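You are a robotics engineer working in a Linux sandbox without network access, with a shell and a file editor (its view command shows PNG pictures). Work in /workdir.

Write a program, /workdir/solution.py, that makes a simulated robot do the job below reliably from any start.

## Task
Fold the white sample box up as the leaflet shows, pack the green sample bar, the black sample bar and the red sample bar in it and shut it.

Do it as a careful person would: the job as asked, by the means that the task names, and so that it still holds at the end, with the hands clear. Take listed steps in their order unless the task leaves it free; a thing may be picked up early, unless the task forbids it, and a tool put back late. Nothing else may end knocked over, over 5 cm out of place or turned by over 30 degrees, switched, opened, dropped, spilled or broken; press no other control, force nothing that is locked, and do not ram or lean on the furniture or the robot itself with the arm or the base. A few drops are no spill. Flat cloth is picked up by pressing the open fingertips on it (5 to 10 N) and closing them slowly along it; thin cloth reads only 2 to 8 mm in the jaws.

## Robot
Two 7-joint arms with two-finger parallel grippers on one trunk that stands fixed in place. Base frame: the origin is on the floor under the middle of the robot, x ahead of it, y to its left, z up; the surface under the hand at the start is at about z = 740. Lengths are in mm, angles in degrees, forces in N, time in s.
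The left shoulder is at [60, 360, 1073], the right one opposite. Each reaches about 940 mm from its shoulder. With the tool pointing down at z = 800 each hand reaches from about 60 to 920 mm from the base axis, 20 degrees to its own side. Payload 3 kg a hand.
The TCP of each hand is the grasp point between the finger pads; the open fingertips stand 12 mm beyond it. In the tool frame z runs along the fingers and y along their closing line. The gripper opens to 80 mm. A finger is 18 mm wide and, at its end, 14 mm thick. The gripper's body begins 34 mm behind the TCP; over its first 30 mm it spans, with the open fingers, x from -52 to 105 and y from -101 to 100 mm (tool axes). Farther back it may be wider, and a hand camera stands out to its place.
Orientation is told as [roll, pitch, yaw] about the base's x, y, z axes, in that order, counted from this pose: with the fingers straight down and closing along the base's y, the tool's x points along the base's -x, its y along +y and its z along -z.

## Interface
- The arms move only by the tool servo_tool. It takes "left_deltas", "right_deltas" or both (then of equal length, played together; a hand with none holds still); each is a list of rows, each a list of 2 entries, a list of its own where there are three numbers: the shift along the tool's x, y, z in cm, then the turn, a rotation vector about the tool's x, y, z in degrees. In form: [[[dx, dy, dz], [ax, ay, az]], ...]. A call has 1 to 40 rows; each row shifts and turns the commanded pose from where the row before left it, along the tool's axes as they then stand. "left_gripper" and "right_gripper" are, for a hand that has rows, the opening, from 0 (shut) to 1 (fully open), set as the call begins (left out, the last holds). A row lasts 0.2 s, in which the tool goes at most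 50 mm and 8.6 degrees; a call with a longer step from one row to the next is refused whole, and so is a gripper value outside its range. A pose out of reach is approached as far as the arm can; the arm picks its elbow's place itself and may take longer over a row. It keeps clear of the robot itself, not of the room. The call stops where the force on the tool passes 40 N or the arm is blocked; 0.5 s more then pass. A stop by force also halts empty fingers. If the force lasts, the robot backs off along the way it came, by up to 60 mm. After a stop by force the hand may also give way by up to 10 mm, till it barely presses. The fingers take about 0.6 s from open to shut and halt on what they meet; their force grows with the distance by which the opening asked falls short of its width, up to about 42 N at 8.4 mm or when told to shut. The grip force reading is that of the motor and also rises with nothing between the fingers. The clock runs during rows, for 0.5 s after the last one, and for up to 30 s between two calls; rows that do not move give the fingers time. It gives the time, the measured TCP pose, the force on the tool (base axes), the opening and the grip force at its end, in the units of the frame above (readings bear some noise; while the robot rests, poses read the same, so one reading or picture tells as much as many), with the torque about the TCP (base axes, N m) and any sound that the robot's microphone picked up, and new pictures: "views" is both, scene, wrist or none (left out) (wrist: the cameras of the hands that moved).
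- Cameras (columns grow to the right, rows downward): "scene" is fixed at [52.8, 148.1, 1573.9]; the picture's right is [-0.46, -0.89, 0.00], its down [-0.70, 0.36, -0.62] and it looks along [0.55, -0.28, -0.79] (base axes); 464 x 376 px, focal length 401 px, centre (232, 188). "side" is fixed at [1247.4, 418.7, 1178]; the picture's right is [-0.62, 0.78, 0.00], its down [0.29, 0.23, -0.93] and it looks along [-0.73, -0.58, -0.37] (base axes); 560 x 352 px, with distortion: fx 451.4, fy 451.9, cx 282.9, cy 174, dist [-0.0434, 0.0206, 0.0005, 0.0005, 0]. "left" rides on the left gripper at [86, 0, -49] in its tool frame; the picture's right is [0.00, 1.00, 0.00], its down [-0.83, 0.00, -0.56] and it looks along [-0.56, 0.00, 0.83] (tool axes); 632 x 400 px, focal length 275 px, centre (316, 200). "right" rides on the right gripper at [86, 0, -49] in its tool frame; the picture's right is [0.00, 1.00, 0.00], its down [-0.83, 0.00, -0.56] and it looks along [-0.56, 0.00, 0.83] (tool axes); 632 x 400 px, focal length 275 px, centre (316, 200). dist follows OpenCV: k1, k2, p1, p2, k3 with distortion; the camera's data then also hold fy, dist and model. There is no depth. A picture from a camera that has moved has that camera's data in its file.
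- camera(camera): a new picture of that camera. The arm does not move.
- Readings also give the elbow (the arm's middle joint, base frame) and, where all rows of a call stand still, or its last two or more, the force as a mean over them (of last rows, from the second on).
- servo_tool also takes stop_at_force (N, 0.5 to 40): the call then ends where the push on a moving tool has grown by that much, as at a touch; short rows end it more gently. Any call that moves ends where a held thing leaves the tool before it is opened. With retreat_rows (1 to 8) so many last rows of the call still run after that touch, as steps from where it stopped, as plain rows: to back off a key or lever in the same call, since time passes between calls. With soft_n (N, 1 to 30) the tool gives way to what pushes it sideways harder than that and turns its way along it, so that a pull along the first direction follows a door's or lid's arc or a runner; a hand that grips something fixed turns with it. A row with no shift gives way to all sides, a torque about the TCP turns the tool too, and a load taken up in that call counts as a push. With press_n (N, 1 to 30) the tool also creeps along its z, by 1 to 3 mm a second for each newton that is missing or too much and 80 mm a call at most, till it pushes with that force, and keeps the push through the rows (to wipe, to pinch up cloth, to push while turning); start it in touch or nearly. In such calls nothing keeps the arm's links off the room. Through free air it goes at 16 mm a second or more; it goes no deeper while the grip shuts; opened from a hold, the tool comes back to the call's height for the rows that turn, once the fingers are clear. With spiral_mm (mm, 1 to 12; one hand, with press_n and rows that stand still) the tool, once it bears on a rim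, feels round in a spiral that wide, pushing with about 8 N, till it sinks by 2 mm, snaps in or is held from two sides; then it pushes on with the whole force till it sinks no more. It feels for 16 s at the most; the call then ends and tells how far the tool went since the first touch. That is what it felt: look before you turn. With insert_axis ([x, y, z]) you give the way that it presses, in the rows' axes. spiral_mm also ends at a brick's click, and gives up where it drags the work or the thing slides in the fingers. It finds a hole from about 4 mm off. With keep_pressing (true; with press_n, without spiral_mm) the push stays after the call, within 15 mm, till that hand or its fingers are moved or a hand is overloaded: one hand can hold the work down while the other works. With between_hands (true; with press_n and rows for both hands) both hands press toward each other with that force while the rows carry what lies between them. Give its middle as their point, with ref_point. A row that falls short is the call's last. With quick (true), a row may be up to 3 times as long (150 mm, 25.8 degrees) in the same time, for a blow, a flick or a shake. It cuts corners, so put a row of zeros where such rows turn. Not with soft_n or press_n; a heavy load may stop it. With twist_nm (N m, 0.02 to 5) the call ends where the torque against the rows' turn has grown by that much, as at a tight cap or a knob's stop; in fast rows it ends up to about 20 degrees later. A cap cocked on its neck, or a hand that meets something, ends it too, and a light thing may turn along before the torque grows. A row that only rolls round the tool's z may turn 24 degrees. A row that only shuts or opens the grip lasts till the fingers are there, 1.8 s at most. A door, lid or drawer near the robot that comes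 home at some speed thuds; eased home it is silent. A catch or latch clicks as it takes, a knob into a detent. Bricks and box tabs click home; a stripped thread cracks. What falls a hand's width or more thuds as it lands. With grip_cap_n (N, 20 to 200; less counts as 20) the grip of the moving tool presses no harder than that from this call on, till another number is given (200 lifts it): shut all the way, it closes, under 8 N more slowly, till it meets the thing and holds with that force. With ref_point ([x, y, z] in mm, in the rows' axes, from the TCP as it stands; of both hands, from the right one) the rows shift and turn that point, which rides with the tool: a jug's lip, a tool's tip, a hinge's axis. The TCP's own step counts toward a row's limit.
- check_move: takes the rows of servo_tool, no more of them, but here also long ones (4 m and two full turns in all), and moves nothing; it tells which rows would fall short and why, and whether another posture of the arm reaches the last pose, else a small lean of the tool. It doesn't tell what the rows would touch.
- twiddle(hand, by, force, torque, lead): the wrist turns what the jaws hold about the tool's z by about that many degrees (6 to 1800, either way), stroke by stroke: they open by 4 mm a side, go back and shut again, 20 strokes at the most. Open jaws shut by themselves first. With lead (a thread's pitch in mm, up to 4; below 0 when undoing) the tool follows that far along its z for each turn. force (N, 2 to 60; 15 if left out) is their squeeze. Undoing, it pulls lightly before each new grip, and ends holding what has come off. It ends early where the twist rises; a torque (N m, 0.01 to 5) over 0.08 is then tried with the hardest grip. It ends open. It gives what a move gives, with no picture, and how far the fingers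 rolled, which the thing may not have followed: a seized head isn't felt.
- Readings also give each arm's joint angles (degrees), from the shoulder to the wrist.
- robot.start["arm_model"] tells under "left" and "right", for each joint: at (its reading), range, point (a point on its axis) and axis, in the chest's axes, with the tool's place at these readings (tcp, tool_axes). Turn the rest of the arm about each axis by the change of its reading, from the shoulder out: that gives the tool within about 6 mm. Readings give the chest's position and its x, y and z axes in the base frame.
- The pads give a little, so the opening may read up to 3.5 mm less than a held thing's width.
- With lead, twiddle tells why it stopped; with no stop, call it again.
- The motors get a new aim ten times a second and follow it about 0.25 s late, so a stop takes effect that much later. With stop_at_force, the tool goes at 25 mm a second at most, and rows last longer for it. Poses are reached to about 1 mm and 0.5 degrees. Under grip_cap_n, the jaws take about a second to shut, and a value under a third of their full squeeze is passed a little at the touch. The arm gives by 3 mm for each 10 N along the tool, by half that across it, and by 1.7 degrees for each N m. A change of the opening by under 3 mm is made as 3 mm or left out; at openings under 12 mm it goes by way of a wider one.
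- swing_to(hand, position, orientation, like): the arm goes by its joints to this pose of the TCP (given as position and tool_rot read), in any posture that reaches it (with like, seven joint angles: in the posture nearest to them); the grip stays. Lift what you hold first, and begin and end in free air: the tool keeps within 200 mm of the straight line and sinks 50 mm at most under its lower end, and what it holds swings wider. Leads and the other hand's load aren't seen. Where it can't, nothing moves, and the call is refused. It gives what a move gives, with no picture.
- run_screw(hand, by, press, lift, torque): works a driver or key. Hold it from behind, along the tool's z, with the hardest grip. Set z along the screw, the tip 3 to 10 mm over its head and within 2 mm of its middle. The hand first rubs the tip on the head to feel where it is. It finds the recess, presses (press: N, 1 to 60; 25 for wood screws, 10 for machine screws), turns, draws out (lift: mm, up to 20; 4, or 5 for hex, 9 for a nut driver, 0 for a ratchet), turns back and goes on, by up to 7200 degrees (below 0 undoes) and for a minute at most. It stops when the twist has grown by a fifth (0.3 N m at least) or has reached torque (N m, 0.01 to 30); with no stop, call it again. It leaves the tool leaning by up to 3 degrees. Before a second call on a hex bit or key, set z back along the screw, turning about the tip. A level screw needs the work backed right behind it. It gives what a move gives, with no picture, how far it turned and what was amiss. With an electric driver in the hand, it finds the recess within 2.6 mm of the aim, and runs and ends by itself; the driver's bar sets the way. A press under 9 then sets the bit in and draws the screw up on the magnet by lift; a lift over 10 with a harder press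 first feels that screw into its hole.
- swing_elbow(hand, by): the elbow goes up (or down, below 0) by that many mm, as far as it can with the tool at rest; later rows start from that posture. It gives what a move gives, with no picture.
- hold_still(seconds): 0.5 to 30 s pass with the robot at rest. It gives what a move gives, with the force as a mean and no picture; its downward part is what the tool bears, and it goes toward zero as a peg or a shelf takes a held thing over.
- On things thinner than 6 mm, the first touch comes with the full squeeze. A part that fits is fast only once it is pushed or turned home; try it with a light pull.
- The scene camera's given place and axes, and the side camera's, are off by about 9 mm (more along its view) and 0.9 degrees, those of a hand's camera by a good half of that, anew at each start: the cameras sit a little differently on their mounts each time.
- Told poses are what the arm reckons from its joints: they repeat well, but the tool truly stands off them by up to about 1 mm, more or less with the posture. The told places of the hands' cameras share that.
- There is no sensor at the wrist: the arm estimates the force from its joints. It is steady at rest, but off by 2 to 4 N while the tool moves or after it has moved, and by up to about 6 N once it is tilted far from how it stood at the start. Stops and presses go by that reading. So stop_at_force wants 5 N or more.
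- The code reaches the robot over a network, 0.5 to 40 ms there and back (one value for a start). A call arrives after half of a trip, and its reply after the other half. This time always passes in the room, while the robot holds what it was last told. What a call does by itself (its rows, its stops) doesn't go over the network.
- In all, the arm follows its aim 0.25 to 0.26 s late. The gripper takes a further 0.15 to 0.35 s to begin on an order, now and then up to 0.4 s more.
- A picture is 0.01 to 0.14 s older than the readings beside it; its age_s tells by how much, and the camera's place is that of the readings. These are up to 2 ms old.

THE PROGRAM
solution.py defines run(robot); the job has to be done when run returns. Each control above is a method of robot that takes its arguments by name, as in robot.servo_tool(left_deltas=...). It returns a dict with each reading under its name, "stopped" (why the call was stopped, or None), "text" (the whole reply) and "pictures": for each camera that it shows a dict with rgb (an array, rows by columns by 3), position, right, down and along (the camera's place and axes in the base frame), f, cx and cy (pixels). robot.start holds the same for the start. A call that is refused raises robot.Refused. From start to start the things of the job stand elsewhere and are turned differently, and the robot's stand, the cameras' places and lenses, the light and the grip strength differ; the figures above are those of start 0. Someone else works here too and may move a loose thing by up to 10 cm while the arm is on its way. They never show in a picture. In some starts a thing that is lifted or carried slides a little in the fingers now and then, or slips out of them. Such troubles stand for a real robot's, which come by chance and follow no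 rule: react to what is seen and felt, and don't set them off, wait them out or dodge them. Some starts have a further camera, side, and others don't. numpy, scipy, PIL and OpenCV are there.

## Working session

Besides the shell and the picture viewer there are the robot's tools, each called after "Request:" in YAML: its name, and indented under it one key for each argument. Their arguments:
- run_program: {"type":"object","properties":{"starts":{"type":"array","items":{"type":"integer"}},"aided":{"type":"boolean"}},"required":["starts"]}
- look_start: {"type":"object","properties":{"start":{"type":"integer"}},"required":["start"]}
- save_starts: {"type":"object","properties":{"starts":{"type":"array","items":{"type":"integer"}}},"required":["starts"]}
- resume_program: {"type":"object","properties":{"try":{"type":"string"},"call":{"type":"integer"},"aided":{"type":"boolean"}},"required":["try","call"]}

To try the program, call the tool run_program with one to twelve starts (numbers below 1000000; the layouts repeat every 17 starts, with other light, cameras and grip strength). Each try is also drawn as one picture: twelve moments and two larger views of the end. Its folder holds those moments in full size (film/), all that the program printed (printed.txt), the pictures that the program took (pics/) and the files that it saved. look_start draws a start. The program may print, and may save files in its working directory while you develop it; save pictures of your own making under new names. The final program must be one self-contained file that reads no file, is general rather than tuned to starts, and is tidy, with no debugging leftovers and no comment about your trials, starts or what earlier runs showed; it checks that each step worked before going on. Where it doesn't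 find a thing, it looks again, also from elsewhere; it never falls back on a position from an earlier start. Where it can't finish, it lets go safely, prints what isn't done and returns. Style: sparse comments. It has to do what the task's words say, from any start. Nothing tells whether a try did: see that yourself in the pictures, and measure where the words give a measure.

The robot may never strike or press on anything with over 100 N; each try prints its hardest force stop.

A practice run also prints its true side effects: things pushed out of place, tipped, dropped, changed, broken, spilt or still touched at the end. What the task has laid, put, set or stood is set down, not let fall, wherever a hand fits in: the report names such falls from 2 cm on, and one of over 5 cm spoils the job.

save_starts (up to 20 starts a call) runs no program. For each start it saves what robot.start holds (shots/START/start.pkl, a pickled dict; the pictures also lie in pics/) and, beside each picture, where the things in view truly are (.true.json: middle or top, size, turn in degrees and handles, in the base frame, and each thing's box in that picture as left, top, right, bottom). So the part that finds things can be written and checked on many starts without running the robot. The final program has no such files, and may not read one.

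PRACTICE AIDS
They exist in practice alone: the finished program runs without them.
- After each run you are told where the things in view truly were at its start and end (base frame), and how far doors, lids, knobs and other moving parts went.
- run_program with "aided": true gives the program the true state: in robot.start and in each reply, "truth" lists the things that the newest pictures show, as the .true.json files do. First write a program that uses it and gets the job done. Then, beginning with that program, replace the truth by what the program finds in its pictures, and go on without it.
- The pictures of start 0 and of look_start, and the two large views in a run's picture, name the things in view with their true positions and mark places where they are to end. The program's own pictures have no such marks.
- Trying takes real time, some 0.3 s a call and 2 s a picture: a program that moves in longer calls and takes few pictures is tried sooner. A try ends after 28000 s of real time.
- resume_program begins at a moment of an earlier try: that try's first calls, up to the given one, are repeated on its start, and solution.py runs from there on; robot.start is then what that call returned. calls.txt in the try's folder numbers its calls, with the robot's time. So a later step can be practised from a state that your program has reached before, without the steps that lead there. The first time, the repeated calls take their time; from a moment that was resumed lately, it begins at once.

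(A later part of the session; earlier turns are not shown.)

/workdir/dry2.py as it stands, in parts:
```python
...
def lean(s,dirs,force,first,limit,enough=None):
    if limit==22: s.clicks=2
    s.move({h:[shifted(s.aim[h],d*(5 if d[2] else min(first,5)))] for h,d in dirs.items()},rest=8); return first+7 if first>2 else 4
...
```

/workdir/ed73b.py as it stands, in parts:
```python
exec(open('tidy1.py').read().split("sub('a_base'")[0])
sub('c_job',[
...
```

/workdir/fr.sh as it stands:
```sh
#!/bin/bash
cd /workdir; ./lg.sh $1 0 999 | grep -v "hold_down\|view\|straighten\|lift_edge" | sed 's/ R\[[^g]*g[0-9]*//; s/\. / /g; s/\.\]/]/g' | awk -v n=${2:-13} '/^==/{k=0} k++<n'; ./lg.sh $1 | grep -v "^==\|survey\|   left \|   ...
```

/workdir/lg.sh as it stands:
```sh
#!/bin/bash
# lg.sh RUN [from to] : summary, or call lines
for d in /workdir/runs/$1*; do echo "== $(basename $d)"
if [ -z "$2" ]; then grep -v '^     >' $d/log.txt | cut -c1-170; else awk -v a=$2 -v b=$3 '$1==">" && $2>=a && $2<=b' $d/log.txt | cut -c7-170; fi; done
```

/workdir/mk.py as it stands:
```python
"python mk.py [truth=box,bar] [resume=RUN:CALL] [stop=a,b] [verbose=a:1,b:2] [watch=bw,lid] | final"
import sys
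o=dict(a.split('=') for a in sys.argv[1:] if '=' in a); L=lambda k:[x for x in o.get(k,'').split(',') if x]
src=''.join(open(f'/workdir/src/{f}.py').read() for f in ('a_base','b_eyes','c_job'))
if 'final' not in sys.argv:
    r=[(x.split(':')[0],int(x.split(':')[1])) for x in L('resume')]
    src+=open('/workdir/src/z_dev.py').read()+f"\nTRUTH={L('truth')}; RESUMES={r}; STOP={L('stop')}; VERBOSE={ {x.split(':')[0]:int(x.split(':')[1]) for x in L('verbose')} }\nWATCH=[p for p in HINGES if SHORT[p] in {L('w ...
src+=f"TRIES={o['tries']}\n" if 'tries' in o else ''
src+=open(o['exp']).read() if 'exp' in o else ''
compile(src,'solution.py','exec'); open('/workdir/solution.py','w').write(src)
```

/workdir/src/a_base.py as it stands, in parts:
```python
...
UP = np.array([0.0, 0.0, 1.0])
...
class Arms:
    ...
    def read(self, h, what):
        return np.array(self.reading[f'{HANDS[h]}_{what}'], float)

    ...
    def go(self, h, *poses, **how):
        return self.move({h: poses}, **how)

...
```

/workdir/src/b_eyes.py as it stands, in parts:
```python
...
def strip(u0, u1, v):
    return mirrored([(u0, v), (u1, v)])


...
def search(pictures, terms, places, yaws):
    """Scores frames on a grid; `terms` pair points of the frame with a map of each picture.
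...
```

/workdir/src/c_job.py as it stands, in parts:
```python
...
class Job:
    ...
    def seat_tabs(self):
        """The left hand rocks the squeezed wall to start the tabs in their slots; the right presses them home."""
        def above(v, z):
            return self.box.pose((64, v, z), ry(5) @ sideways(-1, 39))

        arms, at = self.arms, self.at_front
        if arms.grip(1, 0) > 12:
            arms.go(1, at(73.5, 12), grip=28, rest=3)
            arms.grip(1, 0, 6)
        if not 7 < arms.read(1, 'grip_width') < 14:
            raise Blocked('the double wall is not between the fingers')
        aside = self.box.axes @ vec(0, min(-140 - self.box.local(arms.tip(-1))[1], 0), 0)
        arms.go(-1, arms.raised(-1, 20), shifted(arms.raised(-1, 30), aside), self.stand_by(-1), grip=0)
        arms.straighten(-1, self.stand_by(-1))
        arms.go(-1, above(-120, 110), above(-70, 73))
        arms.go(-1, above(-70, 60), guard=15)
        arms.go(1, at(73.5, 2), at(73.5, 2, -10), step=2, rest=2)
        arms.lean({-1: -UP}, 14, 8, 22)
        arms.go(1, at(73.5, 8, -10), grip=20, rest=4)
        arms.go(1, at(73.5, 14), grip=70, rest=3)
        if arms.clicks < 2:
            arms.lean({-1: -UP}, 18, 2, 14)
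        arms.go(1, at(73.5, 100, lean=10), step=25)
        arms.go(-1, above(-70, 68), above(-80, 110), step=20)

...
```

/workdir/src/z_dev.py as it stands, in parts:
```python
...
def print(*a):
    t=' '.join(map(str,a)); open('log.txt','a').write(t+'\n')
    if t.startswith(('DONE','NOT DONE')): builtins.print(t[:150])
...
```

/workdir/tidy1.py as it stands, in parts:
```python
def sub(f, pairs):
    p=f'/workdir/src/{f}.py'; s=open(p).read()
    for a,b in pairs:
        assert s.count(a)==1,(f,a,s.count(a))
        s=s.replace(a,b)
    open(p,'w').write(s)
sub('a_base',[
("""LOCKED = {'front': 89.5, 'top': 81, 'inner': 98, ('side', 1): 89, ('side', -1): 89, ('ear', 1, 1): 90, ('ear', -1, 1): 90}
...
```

```bash
cd /workdir; awk '$1==">" && $2>=204 && $2<=210' runs/063_start4/log.txt | cut -c7-150; grep -v '^     >' runs/063_start4/log.txt | tail -8 | cut -c1-140; ./fr.sh 092 80 | sed -n '24,66p'
```

```text
 204 right_front L[66. 23. 57.] F[ 5. 5. 16.] g46 R[-164. -21. 4.] F[-3. 0. 21.] g0
 205 fold_front L[65. 23. 53.] F[ 4. 4. 17.] g46 R[-164. -21. 4.] F[-3. -0. 21.] g0
 206 fold_front L[66. 22. 49.] F[ 4. 6. 19.] g46 R[-164. -21. 4.] F[-3. -0. 21.] g0
 207 fold_front L[67. 22. 44.] F[ 2. 8. 20.] g46 R[-164. -21. 4.] F[-3. -0. 21.] g0
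 208 fold_front L[70. 22. 41.] F[ 3. 8. 24.] g45 R[-164. -21. 4.] F[-3. -0. 21.] g0
 209 fold_front L[74. 22. 38.] F[ 6. 12. 37.] g45 R[-164. -21. 4.] F[-3. -0. 21.] g0
   ! 285 stopped in row 4 (left hand): the held thing left the tool; the comman
   ! 286 stopped in row 1 (right hand): the force on the tool changed by as muc
rolling over the front wall: stopped in row 1 (right hand): the force on the tool changed by as much as was asked; the commanded pose now li
295 731s the front wall 5 (420,-97,4)   
   ! 311 stopped in row 3 (left hand): the force on the tool changed by as much
rolling over the front wall: stopped in row 3 (left hand): the force on the tool changed by as much as was asked; the commanded pose now lie
324 795s the front wall 6 (419,-97,3) wt=42 iw=62 fe+=88 ERR wt+46 iw-50 fe++9 cpu30
NOT DONE rolling over the front wall it did not work after several tries
 340 seat_tabs L[73 23 9] F[-1 0 0] g9 fw=90 wt=68 iw=112 s+=88 fe+=90 s-=88 fe-=90 box[ 0 -0]
 344 seat_tabs L[73 23 9] F[-1 0 0] g9 fw=90 wt=68 iw=112 s+=88 fe+=90 s-=88 fe-=90 box[ 0 -0]
 348 seat_tabs L[74 23 8] F[ 3 1 13] g11 fw=91 wt=69 iw=111 s+=88 fe+=90 s-=88 fe-=90 box[ 0 -0]
 352 seat_tabs L[74 23 8] F[ 3 -0 11] g11 fw=91 wt=69 iw=111 s+=88 fe+=90 s-=88 fe-=90 box[-1 -0]
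 356 seat_tabs L[74 23 8] F[ 2 1 14] g11 fw=91 wt=69 iw=111 s+=88 fe+=90 s-=88 fe-=90 box[-1 -0]
 360 seat_tabs L[74 23 8] F[ 3 2 12] g11 fw=90 wt=69 iw=111 s+=88 fe+=90 s-=88 fe-=90 box[-1 -0]
 364 seat_tabs L[73 23 8] F[-1 -0 0] g20 fw=89 wt=69 iw=101 s+=88 fe+=90 s-=88 fe-=90 box[ 0 -0]
 368 seat_tabs L[73 23 14] F[-0 1 -1] g70 fw=89 wt=63 iw=69 s+=87 fe+=90 s-=87 fe-=90 box[1 1]
 372 seat_tabs L[73 23 14] F[-0 1 -1] g70 fw=89 wt=63 iw=69 s+=87 fe+=90 s-=87 fe-=90 box[1 1]
 376 seat_tabs L[73 23 14] F[-0 1 -1] g70 fw=87 wt=67 iw=69 s+=87 fe+=89 s-=87 fe-=89 box[1 1]
 380 seat_tabs L[73 23 14] F[-0 1 -1] g70 fw=87 wt=72 iw=68 s+=87 fe+=89 s-=87 fe-=89 box[1 1]
 384 seat_tabs L[73 23 14] F[-0 1 -1] g70 fw=87 wt=73 iw=68 s+=87 fe+=89 s-=87 fe-=89 box[1 1]
 388 seat_tabs L[ 72 23 100] F[ 0 -0 -1] g70 fw=87 wt=74 iw=67 s+=87 fe+=89 s-=87 fe-=89 box[1 1]
 392 seat_tabs L[73 23 99] F[ 0 -1 -1] g70 fw=54 wt=42 iw=66 s+=81 fe+=84 s-=80 fe-=81 box[-13 2]
 407 right_front L[ 90 23 101] F[-0 1 -1] g80 fw=54 wt=42 iw=66 fe+=84 box[-0 -0]
 411 right_front L[75 22 47] F[ 1 1 -0] g80 fw=54 wt=42 iw=66 s+=80 fe+=84 box[-0 -0]
 415 right_front L[51 23 66] F[ 5 1 -0] g80 fw=85 wt=37 iw=62 s+=80 fe+=88 box[-0 -0]
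 419 right_front L[55 23 62] F[4 1 0] g68 fw=86 wt=37 iw=62 s+=80 fe+=89 box[-0 -0]
 423 right_front L[60 23 58] F[ 2 -1 -0] g56 fw=86 wt=37 iw=62 s+=80 fe+=89 box[-0 -0]
 427 right_front L[64 23 54] F[ 3 1 -1] g45 fw=86 wt=37 iw=62 s+=80 fe+=89 box[-0 -0]
 431 pass_ears L[62 23 49] F[2 2 1] g44 fw=84 wt=37 iw=62 s+=80 fe+=88 box[-0 -0]
 435 pass_ears L[68 22 48] F[1 1 0] g37 fw=76 wt=39 iw=63 s+=80 fe+=86 box[-0 -0]
 439 pass_ears L[67 23 38] F[-1 1 8] g37 fw=80 wt=32 iw=78 s+=81 fe+=88 box[-0 -0]
 443 pass_ears L[67 23 34] F[-1 1 6] g37 fw=81 wt=36 iw=80 s+=83 fe+=88 box[-0 -0]
 447 pass_ears L[67 23 30] F[-1 1 4] g37 fw=82 wt=39 iw=83 s+=85 fe+=88 box[-0 -0]
 451 pass_ears L[67 23 26] F[-0 1 3] g37 fw=83 wt=44 iw=85 s+=86 box[-0 -0]
 455 fold_front L[66 23 30] F[3 1 0] g30 fw=84 wt=46 iw=85 s+=86 box[-0 -0]
 459 fold_front L[67 23 28] F[0 1 3] g24 fw=89 wt=53 iw=90 s+=86 box[-0 -0]
 463 fold_front L[66 21 20] F[-0 0 4] g25 fw=88 wt=57 iw=95 s+=86 box[-0 -0]
 467 fold_front L[66 23 9] F[ 1 -1 2] g25 fw=88 wt=59 iw=98 s+=87 box[-0 -0]
 471 fold_front L[70 23 10] F[ 4 -1 1] g16 fw=90 wt=61 iw=108 s+=87 box[-0 -0]
 475 fold_front L[72 24 10] F[ 0 1 -3] g9 fw=90 wt=65 iw=115 s+=88 box[-1 1]
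 479 fold_front L[71 24 11] F[ 7 -0 -5] g10 fw=90 wt=64 iw=116 s+=88 box[-1 1]
 483 fold_front L[71 24 10] F[ 3 1 -0] g10 fw=90 wt=63 iw=116 s+=88 box[-1 1]
 487 fold_front L[72 24 10] F[ 1 -1 -0] g9 fw=90 wt=64 iw=116 s+=88 box[-0 1]
 491 seat_tabs L[73 24 10] F[ 1 -1 -0] g9 fw=90 wt=64 iw=116 s+=88 box[-0 1]
 495 seat_tabs L[73 24 10] F[-0 -1 -1] g9 fw=90 wt=64 iw=116 s+=88 s-=88 box[-0 1]
 500 seat_tabs L[73 24 10] F[ 0 -0 -0] g9 fw=90 wt=64 iw=116 s+=88 s-=88 fe-=90 box[-0 1]
 504 seat_tabs L[73 24 10] F[ 0 -0 -0] g9 fw=90 wt=64 iw=116 s+=88 s-=88 fe-=90 box[-0 1]
 508 seat_tabs L[74 24 9] F[ 1 0 14] g11 fw=91 wt=66 iw=114 s+=88 s-=88 fe-=90 box[-0 1]
 512 seat_tabs L[74 24 9] F[ 2 -0 14] g11 fw=91 wt=66 iw=114 s+=88 s-=88 box[-0 1]
 516 seat_tabs L[74 24 9] F[ 2 1 12] g11 fw=90 wt=67 iw=113 s+=88 s-=88 box[-0 1]
 520 seat_tabs L[74 24 9] F[ 2 -0 14] g11 fw=90 wt=67 iw=113 s+=88 s-=88 box[-0 1]
```

```bash
cd /workdir && ./lg.sh 092 | tail -12 | cut -c1-200; awk '$1==">" && $2>=520' runs/092_start50/log.txt | cut -c7-130 | sed 's/\. / /g'
```

```text
== 092_start50
243 567s survey 0 (427,54,1) fw=50 wt=27 iw=44 s+=80 fe+=84 be+=80 s-=80 fe-=81 be-=79  
398 664s the front wall 1 (413,56,-1) fw=54 wt=42 iw=66  cpu33
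   ! 472 stopped in row 7 (left hand): the held thing left the tool; the comman
558 780s the front wall 2 (412,58,-2)  ERR fe-+9 cpu32
NOT DONE rolling over the front wall it did not work after several tries
 520 seat_tabs L[74 24 9.] F[ 2 -0 14.] g11 R[ 63 -70 53.] F[-3 0 15.] g0 fw=90 wt=67 iw=113 s+=88 s-=88 box[-0 1.]
 524 seat_tabs L[73 24 8.] F[ 0 1 -2.] g20 R[ 65 -70 53.] F[-0 0 14.] g0 fw=89 wt=70 iw=99 s+=88 s-=88 box[2 2.]
 528 seat_tabs L[73 24 15.] F[ 0 -0 -0.] g70 R[ 65 -70 53.] F[ 0 1 16.] g0 fw=88 wt=69 iw=71 s+=88 s-=88 fe-=89 box[
 532 seat_tabs L[73 24 15.] F[ 0 -0 -0.] g70 R[ 65 -70 53.] F[ 0 1 19.] g0 fw=88 wt=69 iw=71 s+=88 s-=88 fe-=90 box[
 536 seat_tabs L[73 24 15.] F[ 1 -0 -0.] g70 R[ 66 -70 52.] F[-1 0 24.] g0 fw=87 wt=72 iw=71 s+=87 s-=87 fe-=89 box[
 540 seat_tabs L[73 24 15.] F[ 0 -0 -0.] g70 R[ 66 -70 51.] F[-3 -1 30.] g0 fw=87 wt=73 iw=70 s+=87 s-=87 fe-=89 box
 544 seat_tabs L[73 24 15.] F[ 0 -0 -0.] g70 R[ 66 -70 51.] F[-3 -1 33.] g0 fw=87 wt=74 iw=70 s+=87 s-=87 fe-=89 box
 548 seat_tabs L[ 74 24 100.] F[ 0 -0 -1.] g70 R[ 66 -70 51.] F[-3 -1 33.] g0 fw=87 wt=75 iw=69 s+=88 s-=88 fe-=89 b
 552 seat_tabs L[ 75 24 100.] F[-0 -0 -0.] g70 R[ 63 -80 110.] F[1 3 2.] g0 fw=54 wt=42 iw=68 s+=81 fe+=84 s-=81 fe-
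 553 view L[-48 134 282.] F[ 0 -1 -0.] g70 R[ -48 -135 280.] F[-1 1 -0.] g0
 556 view L[ 48 134 380.] F[ 1 -1 0.] g70 R[ 51 -134 380.] F[0 1 2.] g0
 562 let_go L[ 47 133 380.] F[ 0 -0 1.] g80 R[ 55 -136 380.] F[0 1 1.] g0 fw=54 wt=42 iw=68 s+=81 fe+=84 s-=81 box[-
```

View /workdir/runs/092_start50/film.png

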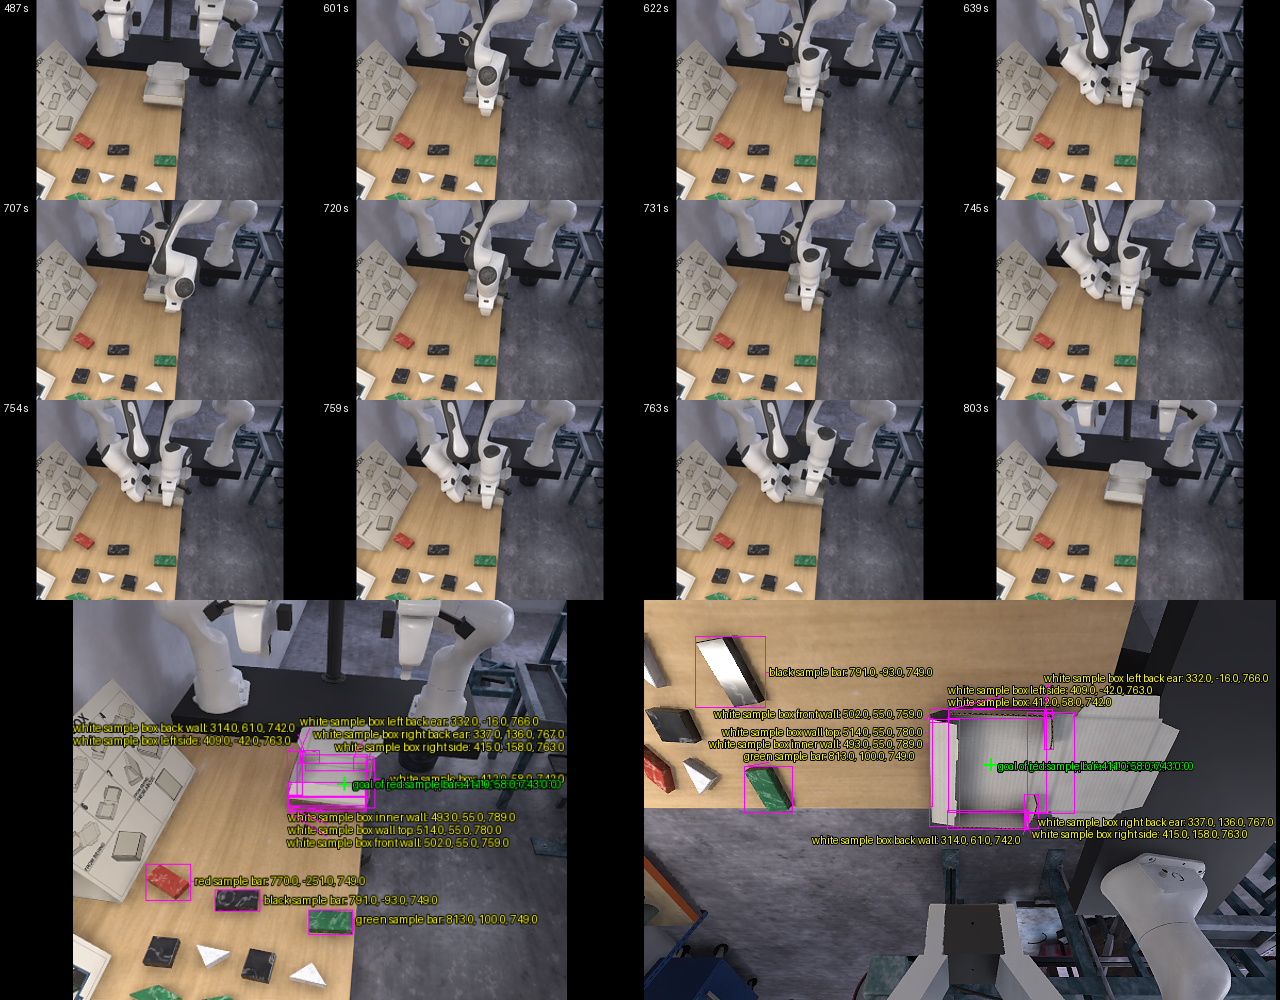

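```bash
cd /workdir && python - <<'E'
exec(open('tidy1.py').read().split("sub('a_base'")[0])
sub('c_job',[("""        arms.go(1, at(73.5, 8, -10), grip=20, rest=4)
        arms.go(1, at(73.5, 14), grip=70, rest=3)
        if arms.clicks < 2:
            arms.lean({-1: -UP}, 18, 2, 14)
        arms.go(1, at(73.5, 100, lean=10), step=25)
""","""        for width in (10, 0, 10):  # held loosely, the inner wall can slide down between the pads
            if arms.clicks < 2:
                arms.go(1, at(73.5, 9), grip=width, rest=5)
            if arms.clicks < 2 and width:
                arms.lean({-1: -UP}, 8, 1, 6)
        arms.go(1, at(73.5, 9), grip=20, rest=4)
        arms.go(1, at(73.5, 14), grip=70, rest=3)
        arms.go(1, at(73.5, 100, lean=10), step=25)
""")])
E
python mk.py resume=080_start50:239 stop=creasing verbose=front:4 watch=fw,wt,iw tries=1
```

```text
(no output)
```

Request:
resume_program:
  try: "080_start50"
  call: 239
  aided: true

```text
start 50: the program ran to its end; ended at 661 s after 168 calls; force stops 0; side effects: none; picture: runs/093_start50/film.png
truly, at the start (base frame, mm): white sample box middle [564.0, -153.0, 741.0], turned 74.0 degrees; green sample bar middle [813.0, 100.0, 749.0], turned -174.0 degrees; white sample box inside top [562.0, -153.0, 743.0], turned 74.0 degrees; black sample bar middle [791.0, -93.0, 749.0], turned -171.0 degrees; red sample bar middle [770.0, -251.0, 749.0], turned -24.0 degrees; sample box leaflet middle [617.0, -417.0, 873.0], turned 179.0 degrees; white sample box right back ear middle [502.0, -13.0, 741.0], turned to 0.0 degrees (shut 90.0, open 0.0); white sample box right lid wing middle [406.0, 4.0, 741.0], turned to 0.0 degrees (shut 90.0, open 0.0); white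 sample box right side middle [596.0, -40.0, 741.0], turned to 0.0 degrees (shut 90.0, open 0.0); white sample box left side middle [532.0, -267.0, 741.0], turned to 0.0 degrees (shut 90.0, open 0.0); white sample box left back ear middle [438.0, -240.0, 741.0], turned to 0.0 degrees (shut 90.0, open 0.0); white sample box back wall middle [469.0, -127.0, 741.0], turned to -0.0 degrees (shut 90.0, open 0.0); white sample box lid middle [380.0, -101.0, 741.0], turned to 0.0 degrees (shut 90.0, open 0.0); white sample box left front ear middle [628.0, -294.0, 741.0], turned to -0.0 degrees (shut 90.0, open 0.0); white sample box left lid wing middle [348.0, -205.0, 741.0], turned to 0.0 degrees (shut 90.0, open 0.0); white sample box lid flap middle [294.0, -77.0, 741.0], turned to 0.0 degrees (shut 90.0, open 0.0)
truly, at the end (base frame, mm): white sample box middle [427.0, 54.0, 742.0], turned 91.0 degrees; green sample bar middle [813.0, 100.0, 749.0], turned -174.0 degrees; white sample box inside top [425.0, 54.0, 743.0], turned 91.0 degrees; black sample bar middle [791.0, -93.0, 749.0], turned -171.0 degrees; red sample bar middle [770.0, -251.0, 749.0], turned -24.0 degrees; white sample box left side middle [428.0, -43.0, 763.0], turned to 88.6 degrees (shut 90.0, open 0.0); white sample box left back ear middle [350.0, -21.0, 763.0], turned to 78.9 degrees (shut 90.0, open 0.0); white sample box right side middle [425.0, 151.0, 763.0], turned to 88.6 degrees (shut 90.0, open 0.0); white sample box right back ear middle [348.0, 125.0, 763.0], turned to 80.3 degrees (shut 90.0, open 0.0); white sample box wall top middle [500.0, 55.0, 785.0], turned to 80.6 degrees (shut 90.0, open 0.0); white sample box inner wall middle [497.0, 55.0, 765.0], turned to 98.3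 degrees (shut 90.0, open 0.0); white sample box back wall middle [329.0, 52.0, 741.0], turned to -0.0 degrees (shut 90.0, open 0.0); white sample box left lid wing middle [234.0, -58.0, 742.0], turned to 0.1 degrees (shut 90.0, open 0.0); white sample box front wall middle [504.0, 55.0, 763.0], turned to 89.4 degrees (shut 90.0, open 0.0); white sample box right lid wing middle [231.0, 159.0, 742.0], turned to 0.1 degrees (shut 90.0, open 0.0); white sample box lid middle [236.0, 51.0, 742.0], turned to 0.0 degrees (shut 90.0, open 0.0)
truly, parts that move: white sample box right back ear turns from 90 (shut) to 0 (open) degrees: 0 at the start, 0 to 80.3 on the way, 80.3 at the end; white sample box right lid wing turns from 90 (shut) to 0 (open) degrees: 0 at the start, 0 to 0.1 on the way, 0.1 at the end; white sample box right side turns from 90 (shut) to 0 (open) degrees: 0 at the start, 0 to 88.6 on the way, 88.6 at the end; white sample box left side turns from 90 (shut) to 0 (open) degrees: 0 at the start, 0 to 88.6 on the way, 88.6 at the end; white sample box left back ear turns from 90 (shut) to 0 (open) degrees: 0 at the start, 0 to 78.9 on the way, 78.9 at the end; white sample box back wall turns from 90 (shut) to 0 (open) degrees: -0 at the start, -6.9 to 1.5 on the way, -0 at the end; white sample box lid turns from 90 (shut) to 0 (open) degrees: 0 at the start, -0.3 to 5.8 on the way, 0 at the end; white sample box left front ear turns from 90 (shut) to 0 (open) degrees: -0 at the start, -0 to 92 on the way, 89.5 at the end
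NOT DONE rolling over the front wall dev stop
```

```bash
cd /workdir && ./lg.sh 093 | tail -3 | cut -c1-150; awk '$1==">" && $3=="seat_tabs"' runs/093_start50/log.txt | cut -c7-150 | sed 's/\. / /g; s/\.\]/]/g; s/seat_tabs //'
```

```text
   ! 320 stopped in row 7 (left hand): the held thing left the tool; the comman
403 653s the front wall 1 (427,54,1) fw=89 wt=81 iw=98 s+=89 fe+=90 s-=89 fe-=90  
NOT DONE rolling over the front wall dev stop
 339 L[73 24 10] F[-2 2 -1] g9 R[-165 -19 4] F[-4 -1 21] g0 fw=90 wt=65 iw=115 box[-1 1]
 343 L[73 24 10] F[ 0 -1 0] g9 R[ -33 -249 329] F[-0 0 -0] g0 fw=90 wt=65 iw=115 box[-0 1]
 348 L[73 24 10] F[0 0 0] g9 R[ 64 -70 72] F[-1 2 2] g0 fw=90 wt=65 iw=115 box[-0 1]
 352 L[73 24 10] F[0 0 0] g9 R[ 63 -70 59] F[1 3 2] g0 fw=90 wt=65 iw=115 box[-0 1]
 356 L[75 23 9] F[2 0 9] g11 R[ 63 -70 60] F[0 3 2] g0 fw=91 wt=66 iw=114 box[-0 -0]
 360 L[75 23 9] F[ 0 2 14] g11 R[ 64 -70 54] F[2 3 6] g0 fw=91 wt=66 iw=114 box[-0 -0]
 364 L[75 23 9] F[ 2 -0 8] g11 R[ 64 -70 54] F[-2 1 12] g0 fw=90 wt=66 iw=114 box[-0 -0]
 368 L[75 23 9] F[ 1 2 10] g11 R[ 64 -70 53] F[-2 1 14] g0 fw=90 wt=66 iw=114 box[-0 -0]
 372 L[74 24 9] F[ 0 2 -3] g10 R[ 65 -70 53] F[-0 2 14] g0 fw=90 wt=69 iw=109 box[ 1 -0]
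 376 L[74 24 9] F[1 2 0] g10 R[ 65 -70 53] F[-0 2 16] g0 fw=90 wt=70 iw=109 box[ 1 -0]
 380 L[74 24 9] F[ 1 2 -2] g10 R[ 65 -70 51] F[-1 0 19] g0 fw=90 wt=79 iw=100 box[ 1 -0]
 384 L[74 24 9] F[ 2 2 -2] g10 R[ 65 -70 51] F[-2 0 21] g0 fw=89 wt=80 iw=99 box[ 1 -0] heard: click, click
 388 L[73 24 11] F[ 0 0 -0] g20 R[ 65 -70 51] F[-1 1 21] g0 fw=89 wt=81 iw=98 box[ 1 -0]
 392 L[73 24 15] F[ 1 -0 0] g70 R[ 65 -69 51] F[-1 1 21] g0 fw=89 wt=81 iw=98 box[ 1 -0]
 396 L[ 75 24 101] F[ 0 -0 -0] g70 R[ 65 -69 51] F[-0 1 20] g0 fw=89 wt=81 iw=98 box[ 1 -0]
 400 L[ 75 24 101] F[ 0 0 -0] g70 R[ 63 -80 110] F[0 3 2] g0 fw=89 wt=81 iw=98 box[-0 -0]
```

```bash
cd /workdir; cp -r src src_bak93; python mk.py resume=080_start50:171,080_start53:168,075_start53:172 stop=creasing tries=2; cat > pk.py <<'E'
"pk.py RUN: per try, pecks and peak force of the front wall"
import sys,glob,re
for d in sorted(glob.glob(f'runs/{sys.argv[1]}*_start*')):
    L=[l for l in open(d+'/log.txt')]; C=[l for l in L if l.split()[:1]==['>']]
    fz=lambda l:float(re.search(r'L\[[^\]]*\] F\[([^\]]*)\]',l)[1].split()[2])
    g=lambda l:re.search(r'g(\d+) R',l)[1]
    seat=[l for l in C if l.split()[2]=='seat_tabs']
    print(d[5:],'pecks',[int(fz(l)) for l in C if l.split()[2]=='pass_ears'],'roll',[int(fz(l)) for l in C if l.split()[2]=='fold_front'],'g',seat and g(seat[0]),'click@',[i for i,l in enumerate(seat) if 'click' in l],len(seat))
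    for l in L:
        if 'the front wall' in l and not l.startswith('NOT') or l.startswith('   !'): print('    ',l[:120].strip())
E
```

```text
(no output)
```

Request:
resume_program:
  try: "080_start50"
  call: 171
  aided: true

```text
start 50: the program ran to its end; ended at 513 s after 58 calls; force stops 0; side effects: none; picture: runs/094_start50/film.png
truly, at the start (base frame, mm): white sample box middle [564.0, -153.0, 741.0], turned 74.0 degrees; green sample bar middle [813.0, 100.0, 749.0], turned -174.0 degrees; white sample box inside top [562.0, -153.0, 743.0], turned 74.0 degrees; black sample bar middle [791.0, -93.0, 749.0], turned -171.0 degrees; red sample bar middle [770.0, -251.0, 749.0], turned -24.0 degrees; sample box leaflet middle [617.0, -417.0, 873.0], turned 179.0 degrees; white sample box right back ear middle [502.0, -13.0, 741.0], turned to 0.0 degrees (shut 90.0, open 0.0); white sample box right lid wing middle [406.0, 4.0, 741.0], turned to 0.0 degrees (shut 90.0, open 0.0); white sample box right side middle [596.0, -40.0, 741.0], turned to 0.0 degrees (shut 90.0, open 0.0); white sample box left side middle [532.0, -267.0, 741.0], turned to 0.0 degrees (shut 90.0, open 0.0); white sample box left back ear middle [438.0, -240.0, 741.0], turned to 0.0 degrees (shut 90.0, open 0.0); white sample box back wall middle [469.0, -127.0, 741.0], turned to -0.0 degrees (shut 90.0, open 0.0); white sample box lid middle [380.0, -101.0, 741.0], turned to 0.0 degrees (shut 90.0, open 0.0); white sample box left front ear middle [628.0, -294.0, 741.0], turned to -0.0 degrees (shut 90.0, open 0.0); white sample box left lid wing middle [348.0, -205.0, 741.0], turned to 0.0 degrees (shut 90.0, open 0.0); white sample box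 lid flap middle [294.0, -77.0, 741.0], turned to 0.0 degrees (shut 90.0, open 0.0)
truly, at the end (base frame, mm): white sample box middle [504.0, 55.0, 742.0], turned 90.0 degrees; green sample bar middle [813.0, 100.0, 749.0], turned -174.0 degrees; white sample box inside top [503.0, 55.0, 743.0], turned 90.0 degrees; black sample bar middle [791.0, -93.0, 749.0], turned -171.0 degrees; red sample bar middle [770.0, -251.0, 749.0], turned -24.0 degrees; white sample box right side middle [504.0, 152.0, 763.0], turned to 88.7 degrees (shut 90.0, open 0.0); white sample box right back ear middle [427.0, 128.0, 763.0], turned to 80.4 degrees (shut 90.0, open 0.0); white sample box left side middle [505.0, -42.0, 763.0], turned to 88.7 degrees (shut 90.0, open 0.0); white sample box left back ear middle [427.0, -18.0, 763.0], turned to 79.0 degrees (shut 90.0, open 0.0); white sample box right front ear middle [578.0, 125.0, 764.0], turned to 89.5 degrees (shut 90.0, open 0.0); white sample box left front ear middle [578.0, -15.0, 764.0], turned to 89.5 degrees (shut 90.0, open 0.0); white sample box wall top middle [578.0, 55.0, 785.0], turned to 80.0 degrees (shut 90.0, open 0.0); white sample box inner wall middle [574.0, 55.0, 765.0], turned to 98.9 degrees (shut 90.0, open 0.0); white sample box back wall middle [406.0, 55.0, 742.0], turned to -0.0 degrees (shut 90.0, open 0.0); white sample box left lid wing middle [311.0, -54.0, 742.0], turned to 0.1 degrees (shut 90.0, open 0.0); white sample box right lid wing middle [310.0, 163.0, 742.0], turned to 0.0 degrees (shut 90.0, open 0.0)
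truly, parts that move: white sample box right back ear turns from 90 (shut) to 0 (open) degrees: 0 at the start, 0 to 80.6 on the way, 80.4 at the end; white sample box right lid wing turns from 90 (shut) to 0 (open) degrees: 0 at the start, 0 to 0.1 on the way, 0 at the end; white sample box right side turns from 90 (shut) to 0 (open) degrees: 0 at the start, 0 to 91.6 on the way, 88.7 at the end; white sample box left side turns from 90 (shut) to 0 (open) degrees: 0 at the start, 0 to 91.8 on the way, 88.7 at the end; white sample box left back ear turns from 90 (shut) to 0 (open) degrees: 0 at the start, 0 to 79.2 on the way, 79 at the end; white sample box back wall turns from 90 (shut) to 0 (open) degrees: -0 at the start, -0.7 to -0 on the way, -0 at the end; white sample box lid turns from 90 (shut) to 0 (open) degrees: 0 at the start, 0 to 0 on the way, -0 at the end; white sample box left front ear turns from 90 (shut) to 0 (open) degrees: -0 at the start, -0 to 123.9 on the way, 89.5 at the end
NOT DONE rolling over the front wall dev stop
```

Request:
resume_program:
  try: "080_start53"
  call: 168
  aided: true

```text
start 53: the program ran to its end; ended at 585 s after 82 calls; force stops 1, the hardest at 46 N; side effects: none; picture: runs/095_start53/film.png
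truly, at the start (base frame, mm): white sample box middle [540.0, -101.0, 741.0], turned 83.0 degrees; green sample bar middle [797.0, -16.0, 749.0], turned 24.0 degrees; white sample box inside top [539.0, -101.0, 743.0], turned 83.0 degrees; black sample bar middle [808.0, -171.0, 749.0], turned 154.0 degrees; red sample bar middle [790.0, -282.0, 749.0], turned 138.0 degrees; sample box leaflet middle [523.0, -491.0, 873.0], turned 172.0 degrees; white sample box right back ear middle [457.0, 27.0, 741.0], turned to 0.0 degrees (shut 90.0, open 0.0); white sample box left front ear middle [626.0, -230.0, 741.0], turned to -0.0 degrees (shut 90.0, open 0.0); white sample box right side middle [554.0, 16.0, 741.0], turned to 0.0 degrees (shut 90.0, open 0.0); white sample box left side middle [527.0, -218.0, 741.0], turned to 0.0 degrees (shut 90.0, open 0.0); white sample box right lid wing middle [360.0, 29.0, 741.0], turned to 0.0 degrees (shut 90.0, open 0.0); white sample box back wall middle [443.0, -90.0, 741.0], turned to -0.0 degrees (shut 90.0, open 0.0); white sample box right front ear middle [654.0, 4.0, 741.0], turned to -0.0 degrees (shut 90.0, open 0.0); white sample box left back ear middle [430.0, -207.0, 741.0], turned to 0.0 degrees (shut 90.0, open 0.0); white sample box lid middle [350.0, -79.0, 741.0], turned to 0.0 degrees (shut 90.0, open 0.0); white sample box front wall middle [638.0, -113.0, 741.0], turned to -0.0 degrees (shut 90.0, open 0.0)
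truly, at the end (base frame, mm): white sample box middle [453.0, -53.0, 742.0], turned 92.0 degrees; green sample bar middle [797.0, -16.0, 749.0], turned 24.0 degrees; white sample box inside top [451.0, -53.0, 743.0], turned 92.0 degrees; black sample bar middle [808.0, -171.0, 749.0], turned 154.0 degrees; red sample bar middle [790.0, -282.0, 749.0], turned 138.0 degrees; white sample box inner wall middle [535.0, -50.0, 792.0], turned to 44.2 degrees (shut 90.0, open 0.0); white sample box right front ear middle [528.0, 23.0, 767.0], turned to 80.8 degrees (shut 90.0, open 0.0); white sample box left front ear middle [533.0, -124.0, 767.0], turned to 79.8 degrees (shut 90.0, open 0.0); white sample box left side middle [456.0, -153.0, 763.0], turned to 79.9 degrees (shut 90.0, open 0.0); white sample box right side middle [450.0, 47.0, 763.0], turned to 80.1 degrees (shut 90.0, open 0.0); white sample box wall top middle [555.0, -50.0, 779.0], turned to 56.3 degrees (shut 90.0, open 0.0); white sample box left back ear middle [377.0, -132.0, 767.0], turned to 78.0 degrees (shut 90.0, open 0.0); white sample box right back ear middle [372.0, 21.0, 767.0], turned to 78.0 degrees (shut 90.0, open 0.0); white sample box front wall middle [543.0, -50.0, 759.0], turned to 51.9 degrees (shut 90.0, open 0.0); sample box leaflet middle [523.0, -491.0, 873.0], turned 172.0 degrees; white sample box back wall middle [355.0, -56.0, 741.0], turned to -0.0 degrees (shut 90.0, open 0.0)
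truly, parts that move: white sample box right back ear turns from 90 (shut) to 0 (open) degrees: 0 at the start, -5.7 to 135.1 on the way, 78 at the end; white sample box left front ear turns from 90 (shut) to 0 (open) degrees: -0 at the start, -4.7 to 137.6 on the way, 79.8 at the end; white sample box right side turns from 90 (shut) to 0 (open) degrees: 0 at the start, -0.2 to 137.1 on the way, 80.1 at the end; white sample box left side turns from 90 (shut) to 0 (open) degrees: 0 at the start, 0 to 136.6 on the way, 79.9 at the end; white sample box right lid wing turns from 90 (shut) to 0 (open) degrees: 0 at the start, 0 to 0 on the way, 0 at the end; white sample box back wall turns from 90 (shut) to 0 (open) degrees: -0 at the start, -0.7 to 0.1 on the way, -0 at the end; white sample box right front ear turns from 90 (shut) to 0 (open) degrees: -0 at the start, -5.8 to 139.2 on the way, 80.8 at the end; white sample box left back ear turns from 90 (shut) to 0 (open) degrees: 0 at the start, -4.6 to 136.2 on the way, 78 at the end
NOT DONE rolling over the front wall it did not work after several tries
```

Request:
resume_program:
  try: "075_start53"
  call: 172
  aided: true

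```text
start 53: the program ran to its end; ended at 482 s after 47 calls; force stops 1, the hardest at 49 N; side effects: none; picture: runs/096_start53/film.png
truly, at the start (base frame, mm): white sample box middle [540.0, -101.0, 741.0], turned 83.0 degrees; green sample bar middle [797.0, -16.0, 749.0], turned 24.0 degrees; white sample box inside top [539.0, -101.0, 743.0], turned 83.0 degrees; black sample bar middle [808.0, -171.0, 749.0], turned 154.0 degrees; red sample bar middle [790.0, -282.0, 749.0], turned 138.0 degrees; sample box leaflet middle [523.0, -491.0, 873.0], turned 172.0 degrees; white sample box right back ear middle [457.0, 27.0, 741.0], turned to 0.0 degrees (shut 90.0, open 0.0); white sample box left front ear middle [626.0, -230.0, 741.0], turned to -0.0 degrees (shut 90.0, open 0.0); white sample box right side middle [554.0, 16.0, 741.0], turned to 0.0 degrees (shut 90.0, open 0.0); white sample box left side middle [527.0, -218.0, 741.0], turned to 0.0 degrees (shut 90.0, open 0.0); white sample box right lid wing middle [360.0, 29.0, 741.0], turned to 0.0 degrees (shut 90.0, open 0.0); white sample box back wall middle [443.0, -90.0, 741.0], turned to -0.0 degrees (shut 90.0, open 0.0); white sample box right front ear middle [654.0, 4.0, 741.0], turned to -0.0 degrees (shut 90.0, open 0.0); white sample box left back ear middle [430.0, -207.0, 741.0], turned to 0.0 degrees (shut 90.0, open 0.0); white sample box lid middle [350.0, -79.0, 741.0], turned to 0.0 degrees (shut 90.0, open 0.0); white sample box front wall middle [638.0, -113.0, 741.0], turned to -0.0 degrees (shut 90.0, open 0.0)
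truly, at the end (base frame, mm): white sample box middle [441.0, -49.0, 742.0], turned 93.0 degrees; green sample bar middle [797.0, -16.0, 749.0], turned 24.0 degrees; white sample box inside top [439.0, -49.0, 743.0], turned 93.0 degrees; black sample bar middle [808.0, -171.0, 749.0], turned 154.0 degrees; red sample bar middle [790.0, -282.0, 749.0], turned 138.0 degrees; white sample box left back ear middle [367.0, -126.0, 763.0], turned to 78.5 degrees (shut 90.0, open 0.0); white sample box right side middle [435.0, 48.0, 763.0], turned to 88.7 degrees (shut 90.0, open 0.0); white sample box left side middle [446.0, -145.0, 763.0], turned to 88.7 degrees (shut 90.0, open 0.0); white sample box right back ear middle [358.0, 20.0, 763.0], turned to 76.9 degrees (shut 90.0, open 0.0); white sample box right front ear middle [510.0, 25.0, 764.0], turned to 89.5 degrees (shut 90.0, open 0.0); white sample box left front ear middle [518.0, -114.0, 764.0], turned to 89.5 degrees (shut 90.0, open 0.0); white sample box wall top middle [514.0, -45.0, 785.0], turned to 83.0 degrees (shut 90.0, open 0.0); white sample box back wall middle [343.0, -54.0, 742.0], turned to -0.0 degrees (shut 90.0, open 0.0); white sample box left lid wing middle [253.0, -168.0, 742.0], turned to 0.1 degrees (shut 90.0, open 0.0); white sample box inner wall middle [510.0, -45.0, 764.0], turned to 96.0 degrees (shut 90.0, open 0.0); white sample box front wall middle [518.0, -44.0, 763.0], turned to 89.4 degrees (shut 90.0, open 0.0)
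truly, parts that move: white sample box right back ear turns from 90 (shut) to 0 (open) degrees: 0 at the start, 0 to 133.5 on the way, 76.9 at the end; white sample box left front ear turns from 90 (shut) to 0 (open) degrees: -0 at the start, -1.3 to 136.8 on the way, 89.5 at the end; white sample box right side turns from 90 (shut) to 0 (open) degrees: 0 at the start, -0.1 to 127.4 on the way, 88.7 at the end; white sample box left side turns from 90 (shut) to 0 (open) degrees: 0 at the start, 0 to 134.9 on the way, 88.7 at the end; white sample box right lid wing turns from 90 (shut) to 0 (open) degrees: 0 at the start, 0 to 0 on the way, 0 at the end; white sample box back wall turns from 90 (shut) to 0 (open) degrees: -0 at the start, -1.1 to 0.8 on the way, -0 at the end; white sample box right front ear turns from 90 (shut) to 0 (open) degrees: -0 at the start, -0 to 138.4 on the way, 89.5 at the end; white sample box left back ear turns from 90 (shut) to 0 (open) degrees: 0 at the start, -1.3 to 136.1 on the way, 78.5 at the end
NOT DONE rolling over the front wall dev stop
```

```bash
cd /workdir && python pk.py 094; python pk.py 095; python pk.py 096
```

```text
094_start50 pecks [3, 6, 11, 13, 17, 20, 0, 4, 6, 8, 10] roll [7, 8, 8, 6, 2, -1, 0, 2] g 9 click@ [4] 12
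     228 506s the front wall 1 (504,55,0) fw=89 wt=80 iw=99 s+=89 fe+=90 s-=89 fe-=90
095_start53 pecks [2, 9, 14, 12, 13, 16, 2, 6, 7, 10, 14, 18, 17, 15] roll [19, 31, 8, 5, 5, 1, 3, 6, 3, 0, 2, 8] g 21 click@ [] 3
     ! 201 stopped in row 2 (left hand): the force on the tool passed its limit a
     rolling over the front wall: stopped in row 2 (left hand): the force on the tool passed its limit at 46 N (the readings
     211 468s the front wall 1 (445,-53,2) fw=52 wt=52 iw=2 s+=80  cpu30
     ! 231 stopped in row 4 (left hand): the held thing left the tool; the comman
     rolling over the front wall: the double wall is not between the fingers
     249 558s the front wall 2 (453,-53,2) wt=56 iw=44  cpu25
096_start53 pecks [2, 6, 8, 9, 13, 16, 16] roll [14, 23, 34, 3, 2, 0, 1, 0] g 9 click@ [9] 15
     ! 209 stopped in row 5 (left hand): the held thing left the tool; the comman
     218 474s the front wall 1 (441,-49,3) fw=89 wt=83 iw=96 s+=89 fe+=90 s-=89 fe-=90
```

```bash
cd /workdir; awk '$1==">" && $2>=218 && $2<=243' runs/095_start53/log.txt | cut -c7-150 | sed 's/ R\[[^g]*g[0-9]*//; s/\. / /g; s/\.\]/]/g'; awk '$1==">" && $2>=184 && $2<=202' runs/096_start53/log.txt | cut -c7-150 | sed 's/ R\[[^g]*g[0-9]*//; s/\. / /g; s/\.\]/]/g'
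```

```text
 218 lift_front L[122 23 67] F[-0 1 0] g46
 219 lift_front L[73 23 48] F[2 1 3] g46
 220 pass_ears L[62 23 48] F[1 0 2] g46
 221 pass_ears L[67 22 48] F[ 1 -1 6] g37
 222 pass_ears L[68 22 36] F[-3 0 7] g38
 223 pass_ears L[67 23 35] F[-2 1 10] g38
 224 pass_ears L[68 22 34] F[-3 3 14] g39
 225 pass_ears L[68 22 33] F[-3 4 18] g39
 226 pass_ears L[68 22 31] F[-3 4 17] g39
 227 pass_ears L[68 23 30] F[-3 3 15] g39
 228 lift_front L[67 23 28] F[-1 3 12] g38
 229 fold_front L[64 22 30] F[-1 1 5] g32
 230 fold_front L[67 23 27] F[-2 1 5] g27
 231 fold_front L[67 23 20] F[-2 -0 1] g27
 232 fold_front L[67 23 20] F[-3 -1 3] g27
 233 fold_front L[67 23 11] F[-0 1 6] g27
 234 fold_front L[68 24 11] F[-0 -0 3] g23
 235 fold_front L[70 24 11] F[-1 0 -0] g21
 236 fold_front L[71 24 11] F[-1 -0 2] g21
 237 fold_front L[73 24 12] F[-3 2 8] g21
 238 seat_tabs L[73 23 12] F[-2 1 8] g21
 239 seat_tabs L[74 24 13] F[-2 -0 4] g29
 240 seat_tabs L[74 23 13] F[0 1 3] g18
 241 let_go L[74 24 12] F[-0 -1 1] g80
 242 let_go L[74 24 62] F[-2 -1 -1] g80
 243 let_go L[ 73 24 105] F[-2 1 2] g80
 184 pass_ears L[62 24 48] F[ 1 -1 2] g43
 185 pass_ears L[68 24 48] F[-1 1 6] g38
 186 pass_ears L[69 24 36] F[-2 2 8] g38
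 187 pass_ears L[69 24 34] F[-1 4 9] g39
 188 pass_ears L[69 24 34] F[-1 5 13] g39
 189 pass_ears L[69 24 33] F[-2 5 16] g39
 190 pass_ears L[69 24 32] F[-3 6 16] g40
 191 lift_front L[69 24 31] F[-3 5 17] g40
 192 fold_front L[68 23 36] F[ 0 0 14] g35
 193 fold_front L[67 23 36] F[-6 4 23] g32
 194 fold_front L[66 23 33] F[-11 8 34] g29
 195 fold_front L[67 25 8] F[-1 -0 3] g27
 196 fold_front L[69 24 8] F[-2 -0 2] g17
 197 fold_front L[70 24 9] F[-2 1 -0] g14
 198 fold_front L[72 24 9] F[-2 -1 1] g12
 199 fold_front L[74 24 9] F[-1 1 0] g10
 200 seat_tabs L[74 24 9] F[-1 1 -0] g9
 201 seat_tabs L[74 24 8] F[-2 -0 -1] g9
 202 seat_tabs L[74 24 8] F[-1 1 1] g9
```

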